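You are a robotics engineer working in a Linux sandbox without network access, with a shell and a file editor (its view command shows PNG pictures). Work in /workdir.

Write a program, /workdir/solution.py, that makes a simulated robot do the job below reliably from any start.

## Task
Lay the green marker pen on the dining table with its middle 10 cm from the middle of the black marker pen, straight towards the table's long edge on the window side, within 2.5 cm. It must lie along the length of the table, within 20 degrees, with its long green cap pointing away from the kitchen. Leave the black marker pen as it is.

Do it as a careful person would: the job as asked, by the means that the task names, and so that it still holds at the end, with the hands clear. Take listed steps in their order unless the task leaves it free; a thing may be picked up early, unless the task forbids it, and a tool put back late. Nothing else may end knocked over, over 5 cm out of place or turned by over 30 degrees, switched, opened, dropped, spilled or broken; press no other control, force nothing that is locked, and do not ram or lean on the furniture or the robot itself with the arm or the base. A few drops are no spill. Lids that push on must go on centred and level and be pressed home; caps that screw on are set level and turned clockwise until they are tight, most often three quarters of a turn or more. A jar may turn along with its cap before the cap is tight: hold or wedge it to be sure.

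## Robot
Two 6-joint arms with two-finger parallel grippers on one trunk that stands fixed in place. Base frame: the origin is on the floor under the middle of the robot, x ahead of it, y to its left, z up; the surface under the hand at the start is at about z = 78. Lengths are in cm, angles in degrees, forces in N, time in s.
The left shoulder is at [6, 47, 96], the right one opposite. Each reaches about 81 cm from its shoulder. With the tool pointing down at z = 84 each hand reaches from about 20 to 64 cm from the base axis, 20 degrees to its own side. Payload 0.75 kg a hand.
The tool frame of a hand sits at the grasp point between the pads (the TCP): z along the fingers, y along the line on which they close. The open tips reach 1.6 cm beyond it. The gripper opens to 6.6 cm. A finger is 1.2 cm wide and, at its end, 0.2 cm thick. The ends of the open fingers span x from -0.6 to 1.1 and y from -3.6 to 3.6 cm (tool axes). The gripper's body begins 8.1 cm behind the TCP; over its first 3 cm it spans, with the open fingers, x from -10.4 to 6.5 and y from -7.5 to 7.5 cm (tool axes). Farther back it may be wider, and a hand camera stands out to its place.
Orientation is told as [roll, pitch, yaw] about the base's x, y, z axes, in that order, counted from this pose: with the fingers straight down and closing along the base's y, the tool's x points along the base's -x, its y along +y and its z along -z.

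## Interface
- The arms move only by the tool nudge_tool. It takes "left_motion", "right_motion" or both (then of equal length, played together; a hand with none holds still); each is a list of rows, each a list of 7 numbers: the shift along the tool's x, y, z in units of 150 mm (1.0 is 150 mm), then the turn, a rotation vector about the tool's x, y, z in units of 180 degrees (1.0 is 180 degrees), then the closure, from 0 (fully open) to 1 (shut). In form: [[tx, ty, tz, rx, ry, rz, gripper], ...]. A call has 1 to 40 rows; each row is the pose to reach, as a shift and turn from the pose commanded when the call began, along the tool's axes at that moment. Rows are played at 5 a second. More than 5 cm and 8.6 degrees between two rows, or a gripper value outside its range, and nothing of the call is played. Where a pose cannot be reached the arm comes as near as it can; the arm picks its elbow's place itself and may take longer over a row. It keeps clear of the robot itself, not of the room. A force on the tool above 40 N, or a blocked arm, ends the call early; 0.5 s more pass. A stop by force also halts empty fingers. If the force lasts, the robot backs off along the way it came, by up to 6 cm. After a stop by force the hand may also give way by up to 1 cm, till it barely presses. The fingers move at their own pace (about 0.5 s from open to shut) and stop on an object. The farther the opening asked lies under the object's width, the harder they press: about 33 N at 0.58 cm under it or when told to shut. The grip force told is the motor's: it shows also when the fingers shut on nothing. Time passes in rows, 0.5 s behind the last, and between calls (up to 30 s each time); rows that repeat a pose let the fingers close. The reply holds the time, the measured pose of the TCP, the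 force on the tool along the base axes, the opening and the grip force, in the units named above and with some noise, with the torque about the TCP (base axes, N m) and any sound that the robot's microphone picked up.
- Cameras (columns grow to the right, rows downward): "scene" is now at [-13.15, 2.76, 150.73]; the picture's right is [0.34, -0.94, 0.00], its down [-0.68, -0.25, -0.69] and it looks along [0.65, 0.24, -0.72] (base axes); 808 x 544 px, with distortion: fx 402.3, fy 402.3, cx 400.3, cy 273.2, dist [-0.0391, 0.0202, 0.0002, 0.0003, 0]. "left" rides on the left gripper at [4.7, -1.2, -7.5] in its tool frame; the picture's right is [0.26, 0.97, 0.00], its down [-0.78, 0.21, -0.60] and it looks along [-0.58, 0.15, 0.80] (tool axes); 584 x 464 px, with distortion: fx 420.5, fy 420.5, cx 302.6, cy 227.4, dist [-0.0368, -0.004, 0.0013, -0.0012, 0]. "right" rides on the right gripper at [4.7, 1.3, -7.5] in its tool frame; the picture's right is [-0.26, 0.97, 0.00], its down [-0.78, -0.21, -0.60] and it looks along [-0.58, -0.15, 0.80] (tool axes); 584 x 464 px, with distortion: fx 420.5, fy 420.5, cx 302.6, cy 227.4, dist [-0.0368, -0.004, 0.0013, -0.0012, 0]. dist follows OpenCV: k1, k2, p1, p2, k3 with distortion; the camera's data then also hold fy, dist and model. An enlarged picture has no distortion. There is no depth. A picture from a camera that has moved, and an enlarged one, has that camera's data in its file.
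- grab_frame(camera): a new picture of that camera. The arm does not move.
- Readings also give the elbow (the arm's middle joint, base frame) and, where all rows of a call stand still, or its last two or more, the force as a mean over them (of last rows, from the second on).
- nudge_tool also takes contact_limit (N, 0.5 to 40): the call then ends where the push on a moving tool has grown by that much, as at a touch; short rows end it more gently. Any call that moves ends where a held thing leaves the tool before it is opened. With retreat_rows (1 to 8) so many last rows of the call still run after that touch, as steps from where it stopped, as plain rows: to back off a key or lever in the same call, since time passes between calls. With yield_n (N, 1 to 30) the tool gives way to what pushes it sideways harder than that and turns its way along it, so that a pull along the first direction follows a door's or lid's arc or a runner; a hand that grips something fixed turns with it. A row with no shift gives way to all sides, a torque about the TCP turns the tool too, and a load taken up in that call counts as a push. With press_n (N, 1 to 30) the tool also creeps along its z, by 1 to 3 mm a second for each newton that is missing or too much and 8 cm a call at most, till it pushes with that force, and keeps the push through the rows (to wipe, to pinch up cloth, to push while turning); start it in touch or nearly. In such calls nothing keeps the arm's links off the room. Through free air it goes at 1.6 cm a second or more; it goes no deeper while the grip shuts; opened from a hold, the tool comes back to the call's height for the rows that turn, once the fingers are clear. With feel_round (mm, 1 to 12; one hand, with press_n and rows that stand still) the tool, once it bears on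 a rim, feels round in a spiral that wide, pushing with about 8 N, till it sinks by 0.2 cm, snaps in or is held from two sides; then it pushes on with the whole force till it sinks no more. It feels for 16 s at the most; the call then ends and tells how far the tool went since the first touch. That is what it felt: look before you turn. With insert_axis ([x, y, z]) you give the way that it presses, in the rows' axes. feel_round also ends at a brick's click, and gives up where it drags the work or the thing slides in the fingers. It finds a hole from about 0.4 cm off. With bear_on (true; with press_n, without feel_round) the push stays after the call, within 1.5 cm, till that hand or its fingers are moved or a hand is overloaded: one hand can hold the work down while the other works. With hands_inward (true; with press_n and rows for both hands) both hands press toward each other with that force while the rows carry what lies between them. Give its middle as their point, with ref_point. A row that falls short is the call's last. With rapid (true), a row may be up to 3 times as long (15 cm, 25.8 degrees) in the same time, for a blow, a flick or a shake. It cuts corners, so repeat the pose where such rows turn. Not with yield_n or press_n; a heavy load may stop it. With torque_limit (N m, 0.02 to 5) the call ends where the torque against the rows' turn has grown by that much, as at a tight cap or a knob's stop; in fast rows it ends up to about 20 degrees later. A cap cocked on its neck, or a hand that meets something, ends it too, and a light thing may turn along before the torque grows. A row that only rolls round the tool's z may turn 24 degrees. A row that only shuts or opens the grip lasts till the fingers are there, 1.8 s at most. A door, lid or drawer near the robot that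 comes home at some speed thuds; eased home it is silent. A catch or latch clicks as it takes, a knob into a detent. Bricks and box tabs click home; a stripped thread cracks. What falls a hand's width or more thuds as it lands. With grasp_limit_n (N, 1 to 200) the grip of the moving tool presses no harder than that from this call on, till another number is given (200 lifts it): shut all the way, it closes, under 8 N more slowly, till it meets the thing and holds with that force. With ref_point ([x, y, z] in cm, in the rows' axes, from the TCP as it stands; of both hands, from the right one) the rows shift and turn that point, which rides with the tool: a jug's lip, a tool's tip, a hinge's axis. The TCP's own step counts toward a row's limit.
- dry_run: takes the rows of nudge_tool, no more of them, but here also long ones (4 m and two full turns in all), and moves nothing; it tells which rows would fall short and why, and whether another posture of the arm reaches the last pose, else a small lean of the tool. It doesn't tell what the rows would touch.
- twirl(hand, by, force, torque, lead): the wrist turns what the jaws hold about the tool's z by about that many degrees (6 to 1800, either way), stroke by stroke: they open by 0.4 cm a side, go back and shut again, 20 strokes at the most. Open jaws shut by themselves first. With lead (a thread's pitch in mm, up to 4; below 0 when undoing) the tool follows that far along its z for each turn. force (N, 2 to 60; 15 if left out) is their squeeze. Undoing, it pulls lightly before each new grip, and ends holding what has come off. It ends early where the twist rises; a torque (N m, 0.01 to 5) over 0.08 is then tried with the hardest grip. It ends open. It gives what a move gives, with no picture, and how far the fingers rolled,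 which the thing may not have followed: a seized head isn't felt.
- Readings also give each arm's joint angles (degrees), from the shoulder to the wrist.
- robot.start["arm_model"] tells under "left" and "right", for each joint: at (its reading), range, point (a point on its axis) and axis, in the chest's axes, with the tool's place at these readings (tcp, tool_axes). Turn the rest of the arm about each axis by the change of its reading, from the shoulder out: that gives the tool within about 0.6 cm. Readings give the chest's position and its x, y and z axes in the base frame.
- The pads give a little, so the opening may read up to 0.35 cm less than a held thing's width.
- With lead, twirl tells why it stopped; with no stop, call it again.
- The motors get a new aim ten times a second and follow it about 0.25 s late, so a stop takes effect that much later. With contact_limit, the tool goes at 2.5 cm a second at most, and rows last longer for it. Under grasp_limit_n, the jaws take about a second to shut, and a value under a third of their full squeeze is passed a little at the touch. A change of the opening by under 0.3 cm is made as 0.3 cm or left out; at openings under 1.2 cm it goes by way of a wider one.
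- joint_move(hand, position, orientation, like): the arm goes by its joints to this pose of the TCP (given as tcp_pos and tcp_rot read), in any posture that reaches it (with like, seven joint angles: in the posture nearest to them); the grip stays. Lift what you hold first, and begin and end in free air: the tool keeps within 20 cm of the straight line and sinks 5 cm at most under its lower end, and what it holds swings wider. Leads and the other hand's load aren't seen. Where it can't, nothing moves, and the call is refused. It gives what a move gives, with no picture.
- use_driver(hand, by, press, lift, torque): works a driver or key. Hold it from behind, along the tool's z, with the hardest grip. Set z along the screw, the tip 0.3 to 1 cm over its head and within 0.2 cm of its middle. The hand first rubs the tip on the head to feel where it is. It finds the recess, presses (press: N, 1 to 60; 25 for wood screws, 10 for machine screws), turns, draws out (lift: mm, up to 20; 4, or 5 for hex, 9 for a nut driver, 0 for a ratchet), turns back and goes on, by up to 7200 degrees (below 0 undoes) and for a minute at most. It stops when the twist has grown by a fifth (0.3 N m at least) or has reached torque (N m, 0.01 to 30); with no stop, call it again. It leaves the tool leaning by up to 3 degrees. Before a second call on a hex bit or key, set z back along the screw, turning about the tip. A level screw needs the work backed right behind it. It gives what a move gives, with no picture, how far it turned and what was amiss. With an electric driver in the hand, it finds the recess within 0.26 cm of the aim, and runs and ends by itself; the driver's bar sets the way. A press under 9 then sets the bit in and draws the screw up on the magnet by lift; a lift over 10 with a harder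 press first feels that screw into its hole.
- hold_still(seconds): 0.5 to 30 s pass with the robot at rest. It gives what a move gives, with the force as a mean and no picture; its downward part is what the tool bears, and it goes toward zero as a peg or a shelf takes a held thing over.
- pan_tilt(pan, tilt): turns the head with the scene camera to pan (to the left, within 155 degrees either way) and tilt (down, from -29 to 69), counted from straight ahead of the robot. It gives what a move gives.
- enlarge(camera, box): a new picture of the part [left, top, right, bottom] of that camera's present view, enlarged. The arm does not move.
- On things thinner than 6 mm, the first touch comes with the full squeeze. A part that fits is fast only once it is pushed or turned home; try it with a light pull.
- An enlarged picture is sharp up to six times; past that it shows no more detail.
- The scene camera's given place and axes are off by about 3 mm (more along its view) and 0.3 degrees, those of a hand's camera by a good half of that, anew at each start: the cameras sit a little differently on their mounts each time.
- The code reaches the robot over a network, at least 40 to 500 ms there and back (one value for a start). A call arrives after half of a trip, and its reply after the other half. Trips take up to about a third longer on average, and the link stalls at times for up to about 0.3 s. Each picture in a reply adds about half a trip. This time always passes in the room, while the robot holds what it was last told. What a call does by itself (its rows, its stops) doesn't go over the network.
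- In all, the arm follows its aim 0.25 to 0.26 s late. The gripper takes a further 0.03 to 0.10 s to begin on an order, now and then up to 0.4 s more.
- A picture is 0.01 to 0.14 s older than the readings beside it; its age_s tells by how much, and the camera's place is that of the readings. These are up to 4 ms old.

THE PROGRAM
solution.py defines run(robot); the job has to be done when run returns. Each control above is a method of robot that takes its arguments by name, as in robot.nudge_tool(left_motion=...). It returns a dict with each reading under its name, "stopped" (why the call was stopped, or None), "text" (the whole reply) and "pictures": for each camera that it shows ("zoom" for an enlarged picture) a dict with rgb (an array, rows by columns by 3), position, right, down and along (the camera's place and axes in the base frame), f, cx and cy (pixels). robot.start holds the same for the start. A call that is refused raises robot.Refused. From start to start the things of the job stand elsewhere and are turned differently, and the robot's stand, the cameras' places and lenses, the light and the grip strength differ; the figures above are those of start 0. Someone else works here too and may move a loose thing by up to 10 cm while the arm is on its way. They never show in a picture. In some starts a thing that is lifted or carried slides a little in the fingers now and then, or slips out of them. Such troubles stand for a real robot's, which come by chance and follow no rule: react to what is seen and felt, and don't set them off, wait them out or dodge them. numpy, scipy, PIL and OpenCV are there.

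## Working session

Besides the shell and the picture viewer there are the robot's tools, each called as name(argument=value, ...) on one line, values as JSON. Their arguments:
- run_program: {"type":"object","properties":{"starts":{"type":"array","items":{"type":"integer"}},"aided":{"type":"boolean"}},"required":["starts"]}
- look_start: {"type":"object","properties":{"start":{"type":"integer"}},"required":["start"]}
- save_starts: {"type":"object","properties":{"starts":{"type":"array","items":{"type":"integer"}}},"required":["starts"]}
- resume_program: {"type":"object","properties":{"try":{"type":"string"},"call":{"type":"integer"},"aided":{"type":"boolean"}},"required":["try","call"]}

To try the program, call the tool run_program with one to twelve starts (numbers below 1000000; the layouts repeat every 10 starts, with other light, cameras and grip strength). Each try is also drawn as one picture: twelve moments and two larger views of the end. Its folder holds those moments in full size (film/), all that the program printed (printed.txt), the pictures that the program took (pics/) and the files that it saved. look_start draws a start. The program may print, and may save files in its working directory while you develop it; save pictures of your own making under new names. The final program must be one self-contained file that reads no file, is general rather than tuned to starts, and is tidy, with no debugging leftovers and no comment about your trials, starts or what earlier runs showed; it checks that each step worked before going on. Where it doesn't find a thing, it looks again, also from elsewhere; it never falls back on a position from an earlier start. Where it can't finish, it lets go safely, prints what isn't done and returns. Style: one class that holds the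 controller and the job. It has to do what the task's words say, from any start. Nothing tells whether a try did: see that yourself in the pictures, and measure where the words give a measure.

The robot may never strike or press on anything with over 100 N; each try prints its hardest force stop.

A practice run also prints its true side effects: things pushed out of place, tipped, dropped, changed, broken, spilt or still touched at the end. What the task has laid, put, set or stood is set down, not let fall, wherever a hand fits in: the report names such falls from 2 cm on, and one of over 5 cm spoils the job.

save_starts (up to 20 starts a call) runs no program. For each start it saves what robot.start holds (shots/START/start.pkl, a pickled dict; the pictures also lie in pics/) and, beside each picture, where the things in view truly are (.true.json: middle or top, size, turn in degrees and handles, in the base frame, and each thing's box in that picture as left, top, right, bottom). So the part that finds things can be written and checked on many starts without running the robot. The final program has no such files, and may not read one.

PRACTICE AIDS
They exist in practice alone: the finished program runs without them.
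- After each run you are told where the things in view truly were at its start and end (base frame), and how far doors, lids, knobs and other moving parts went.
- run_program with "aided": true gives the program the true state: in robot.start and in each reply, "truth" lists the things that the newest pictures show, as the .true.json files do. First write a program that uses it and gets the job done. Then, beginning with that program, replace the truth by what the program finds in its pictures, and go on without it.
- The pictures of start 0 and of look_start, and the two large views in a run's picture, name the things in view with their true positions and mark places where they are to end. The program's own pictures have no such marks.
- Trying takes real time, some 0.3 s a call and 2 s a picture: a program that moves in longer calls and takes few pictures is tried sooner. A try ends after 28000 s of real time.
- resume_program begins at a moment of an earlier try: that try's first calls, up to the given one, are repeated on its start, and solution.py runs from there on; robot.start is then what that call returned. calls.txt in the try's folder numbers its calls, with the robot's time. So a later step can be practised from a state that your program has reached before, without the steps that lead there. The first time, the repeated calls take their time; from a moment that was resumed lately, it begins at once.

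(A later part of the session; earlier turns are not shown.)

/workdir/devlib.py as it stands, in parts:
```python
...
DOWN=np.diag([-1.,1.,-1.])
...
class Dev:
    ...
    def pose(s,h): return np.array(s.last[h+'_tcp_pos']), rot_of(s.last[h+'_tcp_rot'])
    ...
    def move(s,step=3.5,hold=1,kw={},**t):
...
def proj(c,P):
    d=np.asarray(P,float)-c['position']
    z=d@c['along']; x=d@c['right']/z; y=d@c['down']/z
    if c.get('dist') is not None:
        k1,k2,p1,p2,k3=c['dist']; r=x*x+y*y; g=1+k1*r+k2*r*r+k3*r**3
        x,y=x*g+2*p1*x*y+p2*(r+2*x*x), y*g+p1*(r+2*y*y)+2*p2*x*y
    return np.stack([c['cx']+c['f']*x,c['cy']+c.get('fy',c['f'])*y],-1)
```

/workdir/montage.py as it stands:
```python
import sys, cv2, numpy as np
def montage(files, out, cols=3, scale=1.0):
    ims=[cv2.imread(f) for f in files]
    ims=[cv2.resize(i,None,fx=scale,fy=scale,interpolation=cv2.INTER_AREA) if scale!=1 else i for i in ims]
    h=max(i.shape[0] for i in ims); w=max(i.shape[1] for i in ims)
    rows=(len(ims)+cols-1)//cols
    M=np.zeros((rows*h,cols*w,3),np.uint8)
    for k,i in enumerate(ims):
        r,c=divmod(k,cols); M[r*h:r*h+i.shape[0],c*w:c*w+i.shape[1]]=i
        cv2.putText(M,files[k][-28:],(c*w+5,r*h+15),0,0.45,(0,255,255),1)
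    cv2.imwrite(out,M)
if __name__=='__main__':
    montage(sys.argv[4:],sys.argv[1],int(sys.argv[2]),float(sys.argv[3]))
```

run_program(starts=[2], aided=true)

```text
start 2: the program crashed; ended at 7 s after 6 calls; force stops 0; side effects: none; picture: runs/002_start2/film.png
truly, at the start (base frame, cm): marker pen middle [45.1, -10.1, 78.9], turned 130.0 degrees; marker pen middle [49.1, -32.5, 78.9], turned -180.0 degrees
truly, at the end (base frame, cm): marker pen middle [45.1, -10.1, 78.9], turned 130.0 degrees; marker pen middle [49.1, -32.5, 78.9], turned -180.0 degrees; potted fern middle [23.2, 78.6, 115.0], turned 90.0 degrees
 position: [-0.01, 0.01, 96.02]
chest axes: [[1.0, 0.0, 0.0], [0.0, 1.0, 0.0], [0.0, 0.0, 1.0]]
head pan, tilt: [12.1, 64.6]
clock: 5.2
left_tcp_pos: [30.0, 41.97, 102.61]
left_tcp_rot: [-0.9, 0.3, 0.1]
left_wrist_force: [12.0, -3.1, 2.3]
left_wrist_torque: [0.0, -0.35, 0.03]
left_opening: 6.61
left_grasp_force: 0.1
left_joint angles: [11.0, -21.1, 0.0, 117.9, 1.0, 83.4, 11.0]
left_elbow: [0.9, 47.99, 126.1]
right_tcp_pos: [30.34, -42.06, 102.93]
right_tcp_rot: [0.1, 0.1, 0.2]
right_wrist_force: [11.9, 1.5, 3.2]
right_wrist_torque: [-0.01, -0.36, -0.02]
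right_opening: 6.61
right_grasp_force: 0.1
right_joint angles: [11.4, -20.6, 0.0, 116.8, 0.1, 83.8, 11.2]
right_elbow: [1.08, -48.01, 126.21]
chest position: [-0.01, 0.01, 96.02]
chest axes: [[1.0, 0.0, 0.0], [0.0, 1.0, 0.0], [0.0, 0.0, 1.0]]
head pan, tilt: [0.0, 40.0] []
taken
[{'name': 'marker pen', 'centre': [45.1, -10.1, 78.9], 'size': [13.5, 2.0, 1.8], 'yaw': 130.0, 'tilt': 0, 'foot_top_z': [78.0, 79.8]}, {'name': 'marker pen', 'centre': [49.1, -32.5, 78.9], 'size': [13.5, 2.0, 1.8], 'yaw': -180.0, 'tilt': 0, 'foot_top_z': [78.0, 79.8]}, {'name': 'potted fern', 'centre': [23.2, 78.6, 115.0], 'size': [39.0, 39.5, 31.9], 'yaw': 90.0, 'tilt': 0, 'foot_top_z': [99.0, 130.9]}]
6.69 times; it has an f, cx and cy of its own
{'position': array([-12.2 ,   0.  , 151.64]), 'right': array([ 7.e-04, -1.e+00,  0.e+00]), 'down': array([-6.426e-01, -5.000e-04, -7.662e-01]), 'along': array([ 7.662e-01,  6.000e-04, -6.426e-01]), 'f': 2070.3, 'cx': 176.8, 'cy': -156.7, 'age_s': 0.034, 'rgb': (545, 808, 3)}
6.63 times; it has an f, cx and cy of its own
{'position': array([-12.2 ,   0.  , 151.64]), 'right': array([ 7.e-04, -1.e+00,  0.e+00]), 'down': array([-6.426e-01, -5.000e-04, -7.662e-01]), 'along': array([ 7.662e-01,  6.000e-04, -6.426e-01]), 'f': 2052.2, 'cx': -310.2, 'cy': -81.1, 'age_s': 0.022, 'rgb': (545, 808, 3)}
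Traceback (most recent call last):
  File "solution.py", line 46, in run
    z=robot.enlarge(camera='scene',box=[int(u-60),int(v-40),int(u+60),int(v+40)])
Refused: -149 is not a number from 0 to 808
```

```bash
cd /workdir && ls -R runs/002_start2; cat runs/002_start2/calls.txt; head -30 runs/002_start2/printed.txt; python3 montage.py v/a.png 2 1 $(ls runs/002_start2/pics/*.png | grep -v 000_)
```

```text
runs/002_start2:
calls.txt
film
film.png
pics
printed.txt
solution.py

runs/002_start2/film:
00_0s.png
01_0s.png
02_5s.png
03_5s.png
04_5s.png
05_5s.png
06_5s.png
07_5s.png
08_5s.png
09_5s.png
10_7s.png
11_7s.png

runs/002_start2/pics:
000_left.json
000_left.png
000_right.json
000_right.png
000_scene.json
000_scene.png
004_scene.json
004_scene.png
005_zoom.json
005_zoom.png
006_zoom.json
006_zoom.png
1 3.5 s nudge_tool
2 5.2 s pan_tilt
3 5.5 s grab_frame
4 6.0 s enlarge
5 6.4 s enlarge
move left [ 30  42 103] -> [30.04, 41.96, 102.63] [-0.9, 0.3, 0.1] F [13.2, -4.1, 2.7] op 6.61 t 3.5 None []
move right [ 30 -42 103] -> [30.38, -42.06, 102.95] [0.1, 0.0, 0.1] F [13.7, 1.5, 3.6] op 6.61 t 3.5 None []
clock: 3.5
left_tcp_pos: [30.04, 41.96, 102.63]
left_tcp_rot: [-0.9, 0.3, 0.1]
left_wrist_force: [13.2, -4.1, 2.7]
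left_wrist_torque: [0.03, -0.39, 0.02]
left_opening: 6.61
left_grasp_force: 0.1
left_joint angles: [11.1, -21.0, 0.0, 117.8, 1.0, 83.4, 11.0]
left_elbow: [0.9, 47.99, 126.1]
right_tcp_pos: [30.38, -42.06, 102.95]
right_tcp_rot: [0.1, 0.0, 0.1]
right_wrist_force: [13.7, 1.5, 3.6]
right_wrist_torque: [0.02, -0.42, 0.01]
right_opening: 6.61
right_grasp_force: 0.0
right_joint angles: [11.4, -20.5, 0.0, 116.7, 0.1, 83.8, 11.2]
right_elbow: [1.19, -47.99, 126.19]
left joints allow a turn about the tool's z of: [180.0, -160.0]
right joints allow a turn about the tool's z of: [160.0, -180.0]
chest position: [-0.01, 0.01, 96.02]
chest axes: [[1.0, 0.0, 0.0], [0.0, 1.0, 0.0], [0.0, 0.0, 1.0]]
head pan, tilt: [12.1, 64.6]
clock: 5.2
left_tcp_pos: [30.0, 41.97, 102.61]
left_tcp_rot: [-0.9, 0.3, 0.1]
left_wrist_force: [12.0, -3.1, 2.3]
left_wrist_torque: [0.0, -0.35, 0.03]
left_opening: 6.61
```

View /workdir/v/a.png

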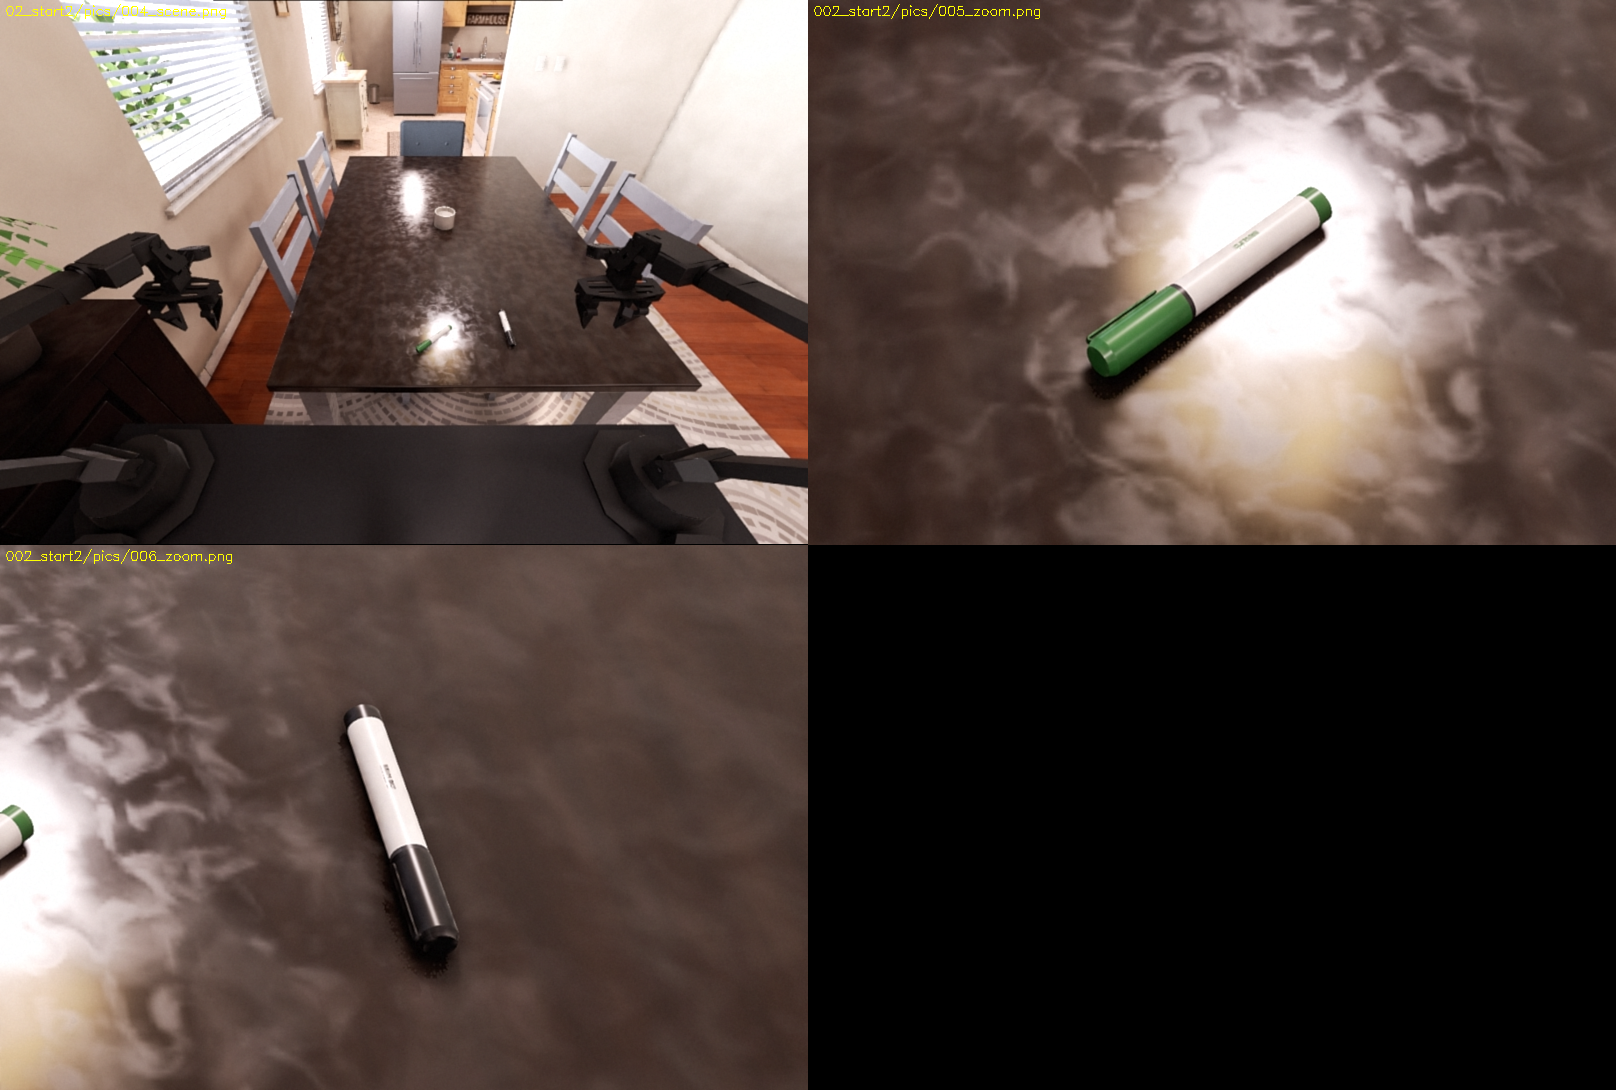

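```bash
cd /workdir && cat devlib.py > solution.py; cat >> solution.py <<'EOF'
def tool(yaw,pitch,roll=0):
    return Rot.from_euler('ZXY',[yaw,roll,-pitch],degrees=True).as_matrix()@DOWN
def box(c,P,w,h):
    u,v=proj(c,P); return [int(max(0,u-w)),int(max(0,v-h)),int(min(808,u+w)),int(min(544,v+h))]
def run(robot):
    d=Dev(robot)
    r=d.move(left=([30,42,103],DOWN),right=([30,-42,103],DOWN))
    r=robot.pan_tilt(pan=0,tilt=40)
    r=robot.grab_frame(camera='scene')
    out={'scene':r['pictures']['scene'],'truth':r.get('truth')}
    c=r['pictures']['scene']
    things=[t for t in r['truth'] if t['name']=='marker pen']
    out['zooms']=[]
    for t in things:
        out['zooms'].append(robot.enlarge(camera='scene',box=box(c,t['centre'],67,45))['pictures']['zoom'])
    out['wide']=robot.enlarge(camera='scene',box=box(c,[58,-8,78],c['f']*0.55,c['f']*0.37))['pictures']['zoom']
    g=[t for t in things if abs(t['yaw']-130)<5][0]
    P=np.array(g['centre'])
    out['hand']=[]
    def snap(h):
        r=robot.grab_frame(camera=h)
        z=robot.enlarge(camera='scene',box=box(c,d.last[h+'_tcp_pos'],90,60))
        out['hand'].append(dict(h=h,pic=r['pictures'][h],zoom=z['pictures']['zoom'],truth=z.get('truth'),read={k:v for k,v in d.last.items() if k not in('pictures','text','truth')}))
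    R=tool(-50,25)
    a=np.array([np.cos(np.radians(-50)),np.sin(np.radians(-50)),0])
    Q=P-2*a
    h='left' if np.hypot(P[0]-6,P[1]-47)<67 else 'right'
    if h=='right': R=tool(-50,0)
    print('hand',h)
    d.move(**{h:(Q-R[:,2]*14,R)})
    d.move(**{h:(Q-R[:,2]*10,R)},step=2)
    snap(h)
    d.move(**{h:(Q-R[:,2]*5,R)},step=2)
    snap(h)
    d.move(**{h:(Q+[0,0,2.5],R)},step=1)
    for k in range(9):
        p,Rm=d.pose(h)
        row=list(Rm.T@np.array([0,0,-0.3])/15)+[0,0,0,0]
        d.last=robot.nudge_tool(**{h+'_motion':[row]})
        print('step',k,d.last[h+'_tcp_pos'],d.last[h+'_tcp_rot'],d.last[h+'_wrist_force'],d.last[h+'_wrist_torque'],d.last['stopped'])
    snap(h)
    for k in range(9):
        p,Rm=d.pose(h)
        row=list(Rm.T@np.array([0,0,0.3])/15)+[0,0,0,0]
        d.last=robot.nudge_tool(**{h+'_motion':[row]})
        print('up',k,d.last[h+'_tcp_pos'],d.last[h+'_tcp_rot'],d.last[h+'_wrist_force'],d.last[h+'_wrist_torque'],d.last['stopped'])
    pickle.dump(out,open('explore.pkl','wb'))
EOF
```

```text
(no output)
```

run_program(starts=[0,2,16], aided=true)

```text
start 0: the program ran to its end; ended at 34 s after 33 calls; force stops 0; side effects: none; picture: runs/003_start0/film.png
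truly, at the start (base frame, cm): marker pen middle [44.3, 6.4, 78.9], turned 130.0 degrees
truly, at the end (base frame, cm): marker pen middle [44.3, 6.4, 78.9], turned 130.0 degrees
move left [ 30  42 103] -> [30.3, 41.87, 102.93] [-0.6, 0.2, 0.1] F [12.3, -3.8, 4.1] op 6.61 t 2.7 None []
move right [ 30 -42 103] -> [29.94, -41.92, 102.81] [0.2, 0.8, 0.0] F [12.6, 4.6, 5.6] op 6.61 t 2.7 None []
hand left
move left [39.21 12.46 91.59] -> [38.54, 13.1, 91.65] [0.7, -24.7, -50.1] F [-8.9, 10.8, 0.5] op 6.61 t 8.5 None []
move left [40.3  11.17 87.96] -> [40.37, 10.88, 87.98] [0.1, -24.9, -50.4] F [-10.3, 10.5, 1.7] op 6.61 t 10.1 None []
move left [41.66  9.55 83.43] -> [41.79, 9.52, 83.54] [0.1, -25.0, -50.0] F [-9.6, 11.1, 3.6] op 6.61 t 12.5 None []
move left [43.01  7.93 81.4 ] -> [43.05, 8.05, 81.46] [0.1, -25.0, -50.0] F [-9.8, 12.1, 3.1] op 6.61 t 14.9 None []
step 0 [43.07, 8.0, 81.13] [0.1, -25.0, -50.0] [-9.8, 11.4, 4.9] [0.2, 0.28, -0.01] None
step 1 [43.11, 7.92, 80.94] [0.1, -25.2, -50.0] [-7.8, 8.1, 4.6] [0.24, 0.29, -0.01] None
step 2 [43.02, 7.87, 80.6] [-0.2, -25.0, -49.8] [-9.8, 8.7, 3.8] [0.29, 0.2, -0.07] None
step 3 [43.01, 7.87, 80.3] [-0.3, -25.0, -49.8] [-10.8, 10.5, 3.7] [0.26, 0.22, -0.04] None
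step 4 [43.11, 7.81, 80.12] [-0.2, -25.2, -49.8] [-7.8, 6.5, 4.4] [0.3, 0.23, -0.04] None
step 5 [43.15, 7.76, 79.98] [-0.2, -25.4, -49.8] [-4.2, 4.5, 4.5] [0.3, 0.19, -0.06] None
step 6 [43.17, 7.72, 79.78] [-0.2, -25.4, -49.8] [-5.0, 4.5, 7.3] [0.43, 0.13, 0.04] None
step 7 [43.21, 7.69, 79.77] [-0.2, -25.6, -49.7] [-7.9, 8.3, 10.0] [0.53, 0.12, 0.1] None
step 8 [43.31, 7.61, 79.77] [-0.3, -26.0, -49.6] [-6.0, 6.1, 14.6] [0.75, 0.04, 0.21] None
up 0 [43.32, 7.6, 79.76] [-0.3, -26.0, -49.6] [-9.0, 7.5, 11.3] [0.19, -0.49, 0.27] None
up 1 [43.3, 7.61, 79.76] [-0.2, -25.9, -49.8] [-7.6, 6.2, 7.5] [0.07, -0.41, 0.18] None
up 2 [43.28, 7.62, 79.76] [-0.1, -25.9, -50.1] [-4.5, 2.6, 3.4] [-0.16, -0.37, 0.07] None
up 3 [43.26, 7.63, 79.77] [0.0, -25.7, -50.2] [-4.6, 4.9, 2.0] [-0.27, -0.3, 0.0] None
up 4 [43.2, 7.68, 79.78] [0.0, -25.3, -50.3] [-1.6, 3.2, -1.1] [-0.25, -0.25, 0.04] None
up 5 [43.15, 7.73, 79.78] [-0.1, -25.1, -50.3] [1.3, -0.8, -2.9] [-0.25, -0.33, -0.02] None
up 6 [43.08, 7.82, 79.75] [-0.1, -24.6, -50.3] [1.8, -1.6, -3.7] [-0.21, -0.26, -0.01] None
up 7 [42.97, 7.89, 79.78] [-0.2, -24.2, -50.2] [0.8, -3.0, -6.0] [-0.23, -0.24, -0.01] None
up 8 [42.88, 7.99, 79.78] [-0.3, -23.8, -50.1] [3.0, -3.9, -8.4] [-0.24, -0.25, 0.01] None

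start 2: the program ran to its end; ended at 37 s after 34 calls; force stops 0; side effects: none; picture: runs/003_start2/film.png
truly, at the start (base frame, cm): marker pen middle [45.1, -10.1, 78.9], turned 130.0 degrees; marker pen middle [49.1, -32.5, 78.9], turned -180.0 degrees
truly, at the end (base frame, cm): marker pen middle [45.1, -10.1, 78.9], turned 130.0 degrees; marker pen middle [49.1, -32.5, 78.9], turned -180.0 degrees; potted fern middle [23.2, 78.6, 115.0], turned 90.0 degrees
move left [ 30  42 103] -> [30.01, 41.95, 102.64] [-0.9, 0.2, 0.1] F [13.1, -4.1, 2.7] op 6.61 t 3.5 None []
move right [ 30 -42 103] -> [30.37, -42.06, 102.93] [0.1, 0.0, 0.1] F [13.7, 1.5, 3.6] op 6.61 t 3.5 None []
hand right
move right [43.81 -8.57 92.9 ] -> [43.55, -8.81, 93.01] [-0.2, -0.6, -49.9] F [-19.0, -19.6, -5.3] op 6.61 t 10.4 None []
move right [43.81 -8.57 88.9 ] -> [43.88, -8.36, 89.39] [0.3, -0.3, -50.0] F [3.9, 4.1, 6.6] op 6.61 t 12.0 None []
move right [43.81 -8.57 83.9 ] -> [43.92, -8.43, 83.71] [0.2, -0.1, -50.0] F [4.3, 5.1, 6.4] op 6.61 t 14.6 None []
move right [43.81 -8.57 81.4 ] -> [43.75, -8.57, 81.4] [0.1, 0.2, -50.0] F [4.5, 5.8, 6.1] op 6.61 t 17.2 None []
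step 0 [43.73, -8.59, 81.12] [-0.1, 0.1, -50.0] [-1.1, 0.1, 4.8] [-0.37, 0.2, 0.0] None
step 1 [43.79, -8.56, 80.9] [0.1, 0.2, -50.0] [3.3, 4.1, 5.9] [-0.38, 0.19, 0.06] None
step 2 [43.83, -8.63, 80.51] [0.0, 0.2, -50.0] [0.5, 1.9, 4.7] [-0.38, 0.18, 0.04] None
step 3 [43.83, -8.61, 80.31] [0.1, 0.2, -50.0] [3.6, 4.8, 4.6] [-0.37, 0.22, 0.06] None
step 4 [43.8, -8.65, 79.85] [0.0, 0.2, -50.0] [0.5, 0.6, 5.5] [-0.34, 0.18, 0.07] None
step 5 [43.81, -8.64, 79.78] [0.0, 0.2, -50.0] [2.5, 1.1, 9.0] [-0.45, 0.55, 0.03] None
step 6 [43.82, -8.64, 79.77] [0.1, 0.2, -50.0] [5.5, 6.4, 13.8] [-0.68, 0.74, 0.01] None
step 7 [43.83, -8.63, 79.77] [0.1, 0.2, -49.9] [5.9, 5.6, 16.8] [-0.81, 0.9, 0.08] None
step 8 [43.83, -8.63, 79.77] [0.2, 0.2, -49.9] [3.6, 3.2, 21.5] [-0.9, 1.04, 0.09] None
up 0 [43.83, -8.63, 79.77] [0.2, 0.3, -49.9] [1.1, 1.1, 17.1] [-0.5, 0.59, 0.09] None
up 1 [43.82, -8.63, 79.78] [0.2, 0.3, -49.9] [-7.6, -7.6, 12.1] [-0.04, 0.11, 0.11] None
up 2 [43.82, -8.63, 79.78] [0.2, 0.3, -49.9] [-0.1, 0.1, 9.0] [-0.06, 0.1, 0.11] None
up 3 [43.81, -8.64, 79.78] [0.1, 0.3, -49.9] [-0.6, -0.6, 5.4] [0.09, -0.06, 0.08] None
up 4 [43.76, -8.69, 79.78] [-0.1, 0.2, -50.0] [-6.5, -6.6, 1.0] [0.27, -0.3, 0.03] None
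up 5 [43.68, -8.77, 79.77] [-0.5, 0.2, -50.0] [-9.2, -9.9, 0.7] [0.33, -0.36, 0.05] None
up 6 [43.6, -8.86, 79.81] [-0.9, 0.2, -50.0] [-9.5, -10.2, -1.3] [0.27, -0.29, 0.02] None
up 7 [43.48, -8.94, 79.85] [-1.2, 0.1, -50.0] [-11.2, -11.7, -2.0] [0.28, -0.29, 0.0] None
up 8 [43.44, -9.01, 79.88] [-1.5, 0.1, -50.0] [-9.8, -9.4, -3.4] [0.24, -0.25, 0.0] None

start 16: the program ran to its end; ended at 40 s after 34 calls; force stops 0; side effects: none; picture: runs/003_start16/film.png
truly, at the start (base frame, cm): marker pen middle [45.2, -1.0, 78.9], turned 130.0 degrees; marker pen middle [56.3, -35.6, 78.9], turned -180.0 degrees
truly, at the end (base frame, cm): marker pen middle [45.2, -1.0, 78.9], turned 130.0 degrees; marker pen middle [56.3, -35.6, 78.9], turned -180.0 degrees
move left [ 30  42 103] -> [30.13, 41.83, 102.7] [-0.6, 0.1, -0.1] F [12.4, -4.1, 3.6] op 6.6 t 3.1 None []
move right [ 30 -42 103] -> [30.12, -41.87, 102.81] [0.2, 0.2, -0.1] F [10.8, 3.3, 2.2] op 6.6 t 3.1 None []
hand left
move left [40.11  5.06 91.59] -> [39.87, 5.77, 91.89] [0.3, -24.9, -49.4] F [-8.6, 11.9, 0.6] op 6.6 t 10.7 None []
move left [41.2   3.77 87.96] -> [41.28, 3.58, 88.07] [0.1, -24.7, -50.4] F [-9.4, 12.7, 1.2] op 6.6 t 12.4 None []
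move left [42.56  2.15 83.43] -> [42.56, 1.87, 83.5] [0.1, -25.4, -50.4] F [-6.2, 6.0, 4.1] op 6.6 t 15.4 None []
move left [43.91  0.53 81.4 ] -> [43.82, 0.49, 81.32] [0.1, -25.2, -50.0] F [-12.9, 15.3, 2.3] op 6.6 t 18.3 None []
step 0 [43.85, 0.59, 80.99] [0.0, -24.9, -50.0] [-11.7, 12.5, 3.5] [0.1, -0.01, 0.01] None
step 1 [43.86, 0.66, 80.75] [-0.2, -24.6, -49.9] [-10.5, 12.5, 3.4] [0.3, 0.23, 0.0] None
step 2 [43.94, 0.57, 80.65] [-0.2, -24.9, -49.9] [-6.3, 7.5, 5.2] [0.33, 0.24, -0.04] None
step 3 [43.95, 0.58, 80.32] [-0.2, -24.9, -49.9] [-6.6, 7.9, 4.6] [0.35, 0.29, -0.05] None
step 4 [43.92, 0.58, 79.96] [-0.2, -24.7, -49.9] [-10.3, 12.1, 5.7] [0.31, 0.29, -0.03] None
step 5 [43.97, 0.53, 79.95] [-0.2, -24.9, -49.9] [-9.3, 11.7, 7.9] [0.29, 0.34, -0.11] None
step 6 [44.04, 0.43, 79.96] [-0.1, -25.2, -50.1] [-7.3, 10.1, 10.7] [0.43, 0.52, -0.15] None
step 7 [44.09, 0.39, 79.96] [-0.2, -25.5, -50.0] [-9.5, 10.1, 11.5] [0.3, 0.49, -0.24] None
step 8 [44.16, 0.29, 79.95] [-0.2, -25.8, -50.0] [-9.1, 11.8, 15.0] [0.2, 0.64, -0.32] None
up 0 [44.18, 0.26, 79.94] [-0.2, -25.9, -50.0] [-2.9, 4.5, 12.8] [0.02, 0.36, -0.33] None
up 1 [44.18, 0.26, 79.94] [-0.2, -25.9, -50.0] [-4.2, 4.0, 8.9] [-0.41, 0.01, -0.3] None
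up 2 [44.17, 0.29, 79.94] [-0.3, -25.8, -49.6] [-7.6, 10.1, 5.1] [-0.41, -0.13, -0.08] None
up 3 [44.15, 0.33, 79.94] [-0.4, -25.5, -49.5] [-6.7, 6.8, 4.0] [-0.38, -0.29, 0.01] None
up 4 [44.12, 0.35, 79.95] [-0.4, -25.4, -49.4] [-2.0, 0.7, 0.2] [-0.43, -0.29, -0.01] None
up 5 [44.1, 0.38, 79.95] [-0.4, -25.2, -49.4] [3.6, -4.8, -0.1] [-0.44, -0.33, 0.01] None
up 6 [44.03, 0.49, 79.94] [-0.5, -24.8, -49.2] [1.8, -3.1, -1.4] [-0.39, -0.27, 0.03] None
up 7 [44.0, 0.56, 79.96] [-0.4, -24.5, -49.3] [1.2, -2.8, -3.9] [-0.43, -0.26, 0.05] None
up 8 [43.93, 0.64, 79.94] [-0.4, -24.2, -49.4] [3.2, -5.5, -3.7] [-0.54, -0.41, 0.06] None
```

```bash
cd /workdir && ls runs/003_start0 runs/003_start0/pics; python3 montage.py v/a.png 3 0.8 $(ls runs/003_start0/pics/*.png | grep -v 000_ | tail -6) $(ls runs/003_start16/pics/*.png | grep -v 000_ | tail -6)
```

```text
runs/003_start0:
calls.txt
explore.pkl
film
film.png
pics
printed.txt
solution.py

runs/003_start0/pics:
000_left.json
000_left.png
000_right.json
000_right.png
000_scene.json
000_scene.png
003_scene.json
003_scene.png
004_zoom.json
004_zoom.png
005_zoom.json
005_zoom.png
009_left.json
009_left.png
010_zoom.json
010_zoom.png
012_left.json
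012_left.png
013_zoom.json
013_zoom.png
026_left.json
026_left.png
027_zoom.json
027_zoom.png
```

View /workdir/v/a.png

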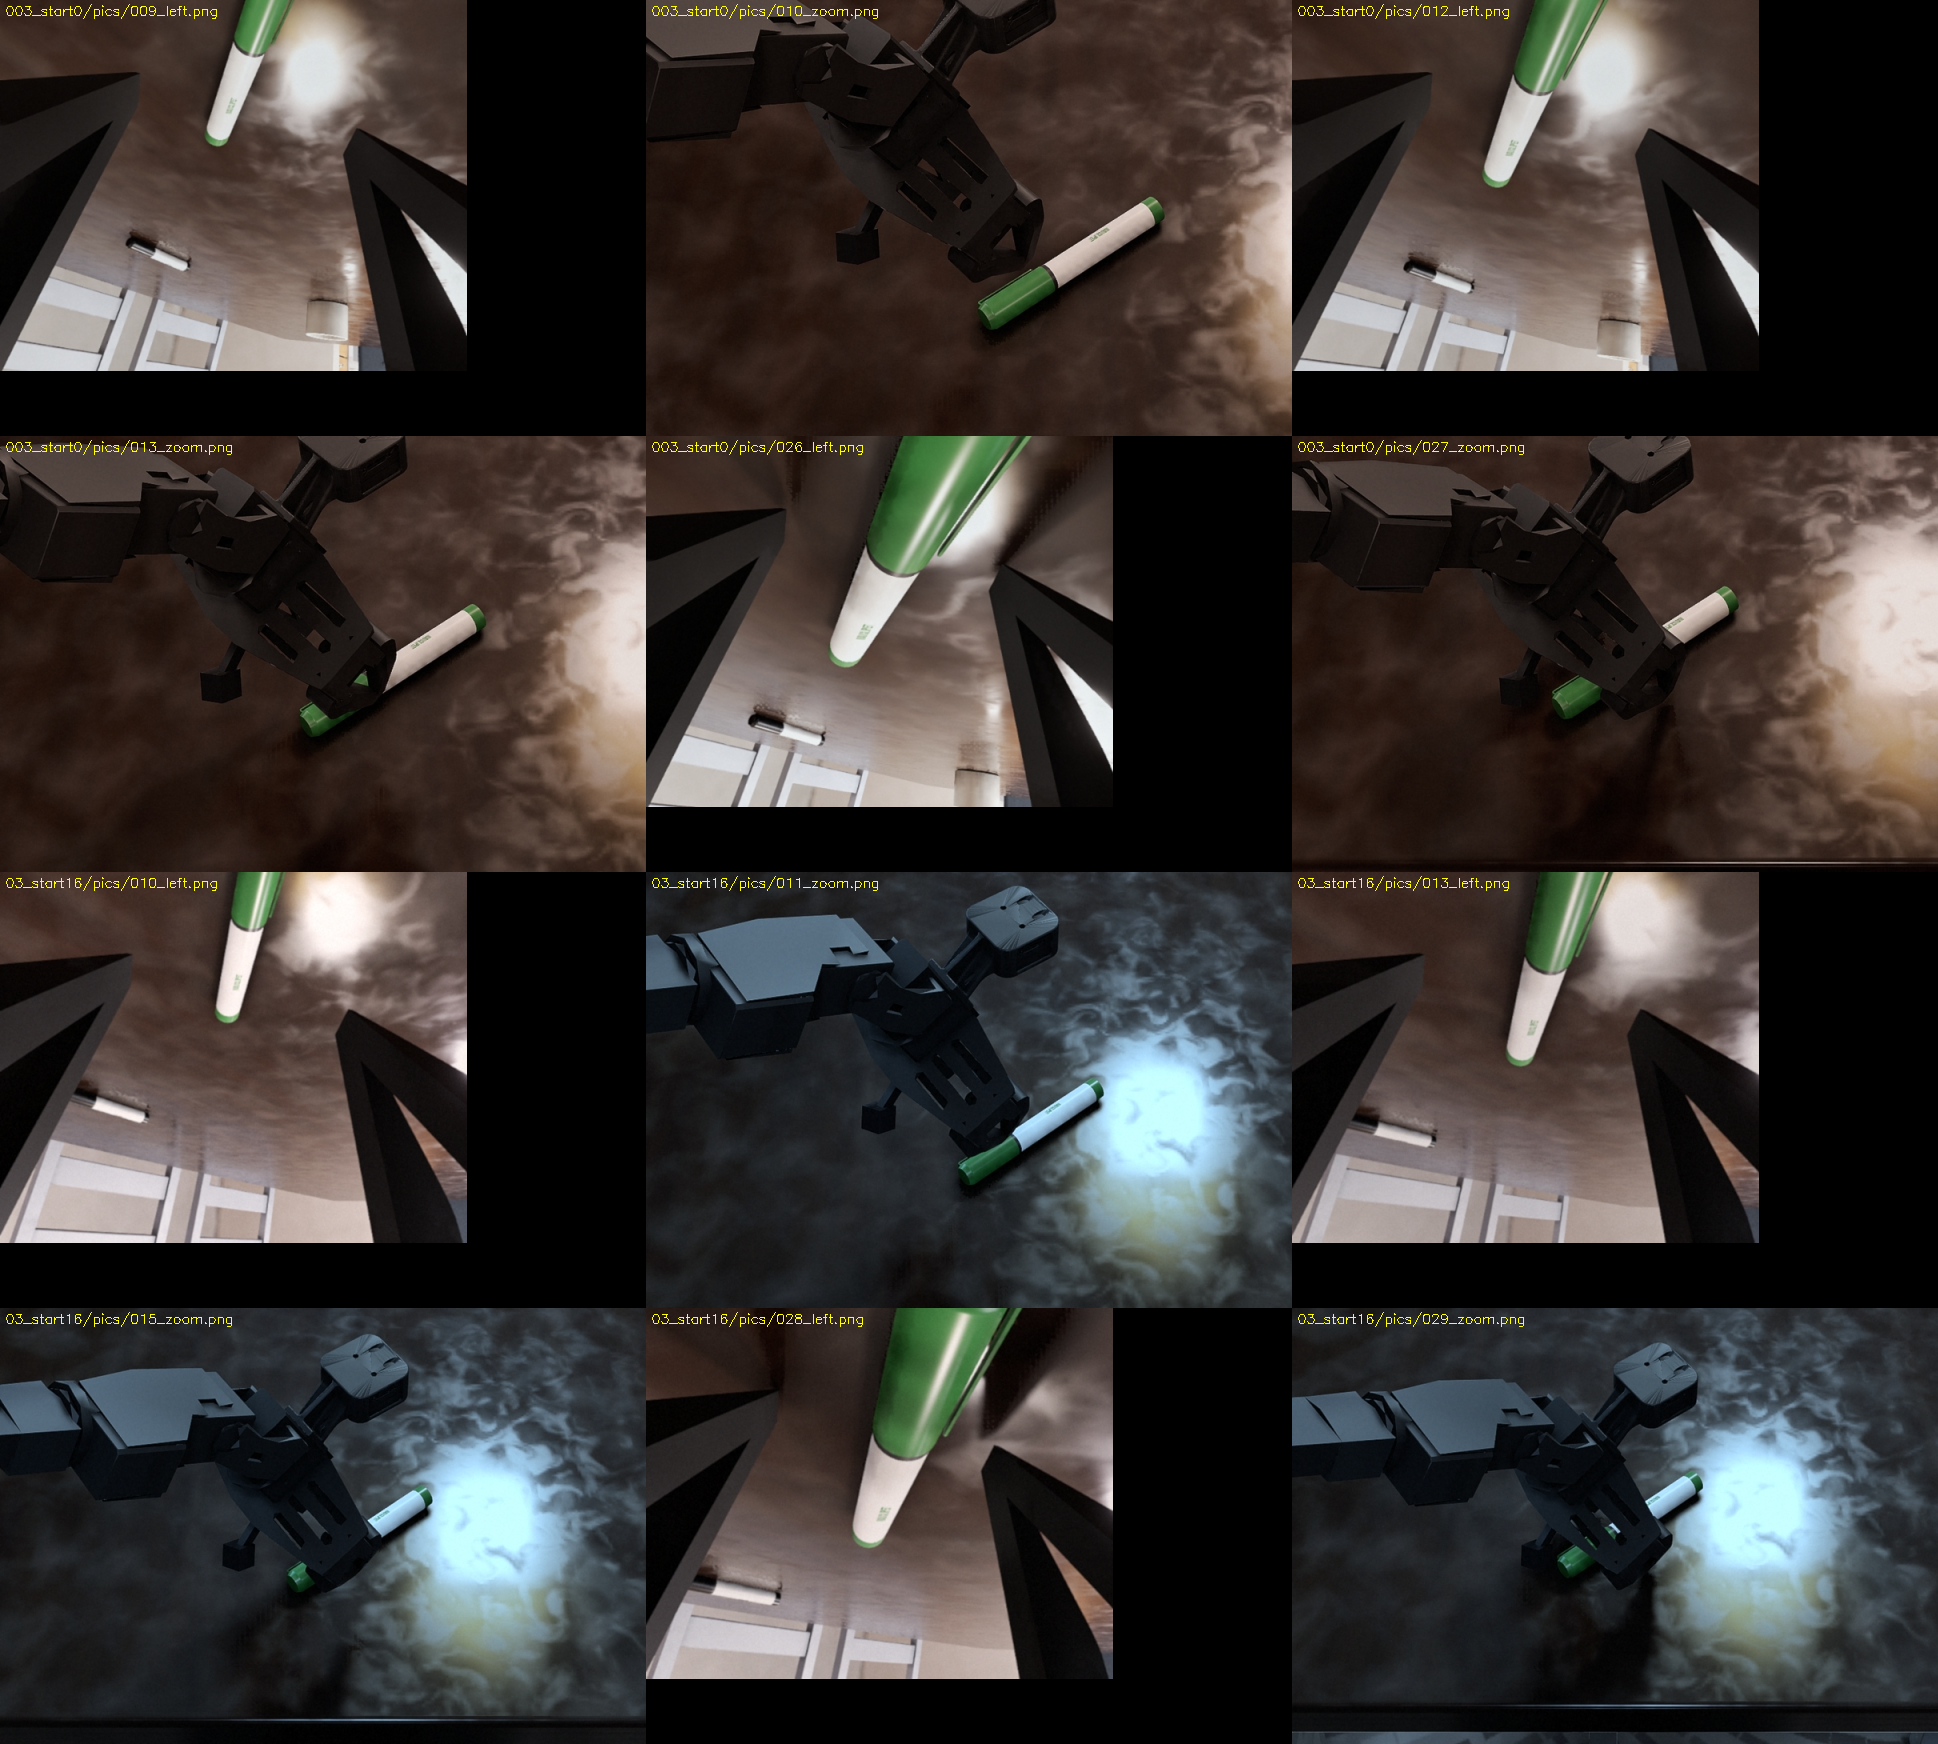

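```bash
cd /workdir && cat devlib.py > solution.py; cat >> solution.py <<'EOF'
LAY=[((44.3,6.4),(71.4,-29.1)),((51.6,6.1),(56.2,-9.1)),((45.1,-10.1),(49.1,-32.5)),((55.1,2.6),(57.5,-22.6)),((47.6,5.2),(72.4,1.1)),((58,19.2),(65.8,-21)),((45.2,-1),(56.3,-35.6)),((51.2,-2.6),(64.8,-24)),((51,.2),(69.2,-24.6)),((51.1,5.7),(62,-28.1))]
def box(c,P,w,h):
    u,v=proj(c,P); return [int(max(0,u-w)),int(max(0,v-h)),int(min(808,u+w)),int(min(544,v+h))]
def run(robot):
    d=Dev(robot)
    r=d.move(left=([28,44,103],DOWN),right=([28,-44,103],DOWN))
    r=robot.pan_tilt(pan=0,tilt=40)
    r=robot.grab_frame(camera='scene')
    out={'scene':r['pictures']['scene'],'truth':r.get('truth')}
    c=r['pictures']['scene']
    g=[t for t in r['truth'] if t['name']=='marker pen' and abs(t['yaw']-130)<5][0]
    lay=min(LAY,key=lambda l:np.hypot(*(np.array(l[0])-g['centre'][:2])))
    out['lay']=lay
    out['zooms']=[robot.enlarge(camera='scene',box=box(c,list(p)+[78.9],c['f']*.18,c['f']*.12))['pictures']['zoom'] for p in lay]
    out['wide']=robot.enlarge(camera='scene',box=box(c,[56,-4,78],c['f']*0.55,c['f']*0.37))['pictures']['zoom']
    pickle.dump(out,open('explore.pkl','wb'))
EOF
```

```text
(no output)
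```

run_program(starts=[0,1,2,3,4,5,6,7,8,9,11,12], aided=true)

```text
start 0: the program ran to its end; ended at 6 s after 6 calls; force stops 0; side effects: none; picture: runs/004_start0/film.png
truly, at the start (base frame, cm): marker pen middle [44.3, 6.4, 78.9], turned 130.0 degrees
truly, at the end (base frame, cm): marker pen middle [44.3, 6.4, 78.9], turned 130.0 degrees
move left [ 28  44 103] -> [28.37, 43.84, 102.98] [-0.6, 0.1, 0.1] F [11.8, -2.9, 4.2] op 6.61 t 2.9 None []
move right [ 28 -44 103] -> [27.9, -43.95, 102.84] [0.3, 0.9, 0.1] F [12.1, 3.7, 5.9] op 6.61 t 2.9 None []

start 1: the program ran to its end; ended at 6 s after 6 calls; force stops 0; side effects: none; picture: runs/004_start1/film.png
truly, at the start (base frame, cm): marker pen middle [51.6, 6.1, 78.9], turned 130.0 degrees; marker pen middle [56.2, -9.1, 78.9], turned -180.0 degrees
truly, at the end (base frame, cm): marker pen middle [51.6, 6.1, 78.9], turned 130.0 degrees
move left [ 28  44 103] -> [27.99, 44.03, 102.75] [-0.6, 0.7, 0.1] F [10.4, -2.6, 4.7] op 6.61 t 2.9 None []
move right [ 28 -44 103] -> [28.19, -43.96, 102.78] [0.7, 0.1, -0.1] F [11.0, 1.6, 3.3] op 6.61 t 2.9 None []

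start 2: the program ran to its end; ended at 7 s after 6 calls; force stops 0; side effects: none; picture: runs/004_start2/film.png
truly, at the start (base frame, cm): marker pen middle [45.1, -10.1, 78.9], turned 130.0 degrees; marker pen middle [49.1, -32.5, 78.9], turned -180.0 degrees
truly, at the end (base frame, cm): marker pen middle [45.1, -10.1, 78.9], turned 130.0 degrees; marker pen middle [49.1, -32.5, 78.9], turned -180.0 degrees; potted fern middle [23.2, 78.6, 115.0], turned 90.0 degrees
move left [ 28  44 103] -> [27.97, 44.0, 102.65] [-0.7, 0.2, 0.1] F [12.8, -3.2, 3.0] op 6.61 t 3.5 None []
move right [ 28 -44 103] -> [28.34, -43.97, 103.03] [0.1, 0.1, 0.1] F [12.9, 2.4, 4.0] op 6.61 t 3.5 None []

start 3: the program ran to its end; ended at 5 s after 6 calls; force stops 0; side effects: none; picture: runs/004_start3/film.png
truly, at the start (base frame, cm): marker pen middle [55.1, 2.6, 78.9], turned 130.0 degrees; marker pen middle [57.5, -22.6, 78.9], turned -180.0 degrees
truly, at the end (base frame, cm): marker pen middle [55.1, 2.6, 78.9], turned 130.0 degrees; potted fern middle [23.1, 78.6, 115.0], turned 90.0 degrees; marker pen middle [57.5, -22.6, 78.9], turned -180.0 degrees
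move left [ 28  44 103] -> [28.3, 44.15, 102.63] [-0.6, 0.7, 0.0] F [13.0, -2.7, 4.3] op 6.61 t 2.6 None []
move right [ 28 -44 103] -> [28.37, -43.85, 102.81] [0.3, 0.4, 0.2] F [13.7, 3.0, 4.3] op 6.61 t 2.6 None []

start 4: the program ran to its end; ended at 6 s after 6 calls; force stops 0; side effects: none; picture: runs/004_start4/film.png
truly, at the start (base frame, cm): marker pen middle [47.6, 5.2, 78.9], turned 130.0 degrees; marker pen middle [72.4, 1.1, 78.9], turned -180.0 degrees
truly, at the end (base frame, cm): marker pen middle [47.6, 5.2, 78.9], turned 130.0 degrees
move left [ 28  44 103] -> [28.34, 44.05, 102.94] [-0.5, 0.1, 0.1] F [12.3, -2.6, 2.9] op 6.61 t 3.2 None []
move right [ 28 -44 103] -> [28.21, -43.83, 103.0] [0.9, 0.0, 0.0] F [11.9, 3.0, 4.0] op 6.61 t 3.2 None []

start 5: the program ran to its end; ended at 5 s after 6 calls; force stops 0; side effects: none; picture: runs/004_start5/film.png
truly, at the start (base frame, cm): marker pen middle [58.0, 19.2, 78.9], turned 130.0 degrees; marker pen middle [65.8, -21.0, 78.9], turned -180.0 degrees
truly, at the end (base frame, cm): marker pen middle [58.0, 19.2, 78.9], turned 130.0 degrees
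move left [ 28  44 103] -> [28.2, 43.82, 102.94] [-0.3, 0.0, 0.2] F [11.9, -2.7, 1.9] op 6.59 t 3.0 None []
move right [ 28 -44 103] -> [28.28, -43.84, 102.91] [0.8, 0.0, -0.1] F [12.6, 2.1, 3.7] op 6.59 t 3.0 None []

start 6: the program ran to its end; ended at 7 s after 6 calls; force stops 0; side effects: none; picture: runs/004_start6/film.png
truly, at the start (base frame, cm): marker pen middle [45.2, -1.0, 78.9], turned 130.0 degrees; marker pen middle [56.3, -35.6, 78.9], turned -180.0 degrees
truly, at the end (base frame, cm): marker pen middle [45.2, -1.0, 78.9], turned 130.0 degrees; marker pen middle [56.3, -35.6, 78.9], turned -180.0 degrees
move left [ 28  44 103] -> [28.2, 43.95, 102.79] [-0.8, 0.7, -0.1] F [11.8, -2.3, 4.0] op 6.6 t 3.3 None []
move right [ 28 -44 103] -> [28.05, -44.0, 102.8] [0.1, 0.4, -0.2] F [12.1, 3.2, 6.0] op 6.6 t 3.3 None []

start 7: the program ran to its end; ended at 6 s after 6 calls; force stops 0; side effects: none; picture: runs/004_start7/film.png
truly, at the start (base frame, cm): marker pen middle [51.2, -2.6, 78.9], turned 130.0 degrees; marker pen middle [64.8, -24.0, 78.9], turned -180.0 degrees
truly, at the end (base frame, cm): marker pen middle [51.2, -2.6, 78.9], turned 130.0 degrees
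move left [ 28  44 103] -> [28.18, 43.87, 102.84] [-0.7, 0.2, 0.0] F [12.5, -3.2, 3.5] op 6.6 t 3.1 None []
move right [ 28 -44 103] -> [28.09, -43.93, 102.91] [0.4, 0.4, 0.1] F [10.8, 2.8, 5.7] op 6.6 t 3.1 None []

start 8: the program ran to its end; ended at 7 s after 6 calls; force stops 0; side effects: none; picture: runs/004_start8/film.png
truly, at the start (base frame, cm): marker pen middle [51.0, 0.2, 78.9], turned 130.0 degrees; marker pen middle [69.2, -24.6, 78.9], turned -180.0 degrees
truly, at the end (base frame, cm): marker pen middle [51.0, 0.2, 78.9], turned 130.0 degrees; dining table top top [116.0, -7.5, 78.0], turned 90.0 degrees
move left [ 28  44 103] -> [28.58, 43.97, 102.77] [-0.9, 0.1, 0.1] F [12.8, -2.3, 3.4] op 6.61 t 3.2 None []
move right [ 28 -44 103] -> [28.23, -43.93, 102.97] [0.4, 0.0, -0.1] F [11.8, 2.6, 3.8] op 6.61 t 3.2 None []

start 9: the program ran to its end; ended at 6 s after 6 calls; force stops 0; side effects: none; picture: runs/004_start9/film.png
truly, at the start (base frame, cm): marker pen middle [51.1, 5.7, 78.9], turned 130.0 degrees; marker pen middle [62.0, -28.1, 78.9], turned -180.0 degrees
truly, at the end (base frame, cm): marker pen middle [51.1, 5.7, 78.9], turned 130.0 degrees; marker pen middle [62.0, -28.1, 78.9], turned -180.0 degrees
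move left [ 28  44 103] -> [28.32, 44.27, 103.01] [-0.7, 0.1, -0.1] F [11.4, -2.3, 2.7] op 6.6 t 3.1 None []
move right [ 28 -44 103] -> [28.2, -44.03, 102.8] [0.7, 0.1, 0.1] F [12.3, 3.1, 3.5] op 6.6 t 3.1 None []

start 11: the program ran to its end; ended at 4 s after 6 calls; force stops 0; side effects: none; picture: runs/004_start11/film.png
truly, at the start (base frame, cm): marker pen middle [51.6, 6.1, 78.9], turned 130.0 degrees; marker pen middle [56.2, -9.1, 78.9], turned -180.0 degrees
truly, at the end (base frame, cm): marker pen middle [51.6, 6.1, 78.9], turned 130.0 degrees
move left [ 28  44 103] -> [28.16, 43.98, 102.88] [-0.5, 0.1, 0.1] F [10.9, -1.9, 2.4] op 6.6 t 2.4 None []
move right [ 28 -44 103] -> [28.22, -43.94, 102.89] [0.6, -0.2, -0.1] F [11.8, 3.5, 4.5] op 6.6 t 2.4 None []

start 12: the program ran to its end; ended at 5 s after 6 calls; force stops 0; side effects: none; picture: runs/004_start12/film.png
truly, at the start (base frame, cm): marker pen middle [45.1, -10.1, 78.9], turned 130.0 degrees; marker pen middle [49.1, -32.5, 78.9], turned -180.0 degrees
truly, at the end (base frame, cm): marker pen middle [45.1, -10.1, 78.9], turned 130.0 degrees; marker pen middle [49.1, -32.5, 78.9], turned -180.0 degrees
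move left [ 28  44 103] -> [28.13, 43.96, 102.92] [-0.8, 0.2, 0.2] F [12.4, -2.6, 2.8] op 6.6 t 3.2 None []
move right [ 28 -44 103] -> [28.43, -44.02, 103.01] [0.2, -0.1, 0.1] F [12.7, 2.2, 4.1] op 6.6 t 3.2 None []
```

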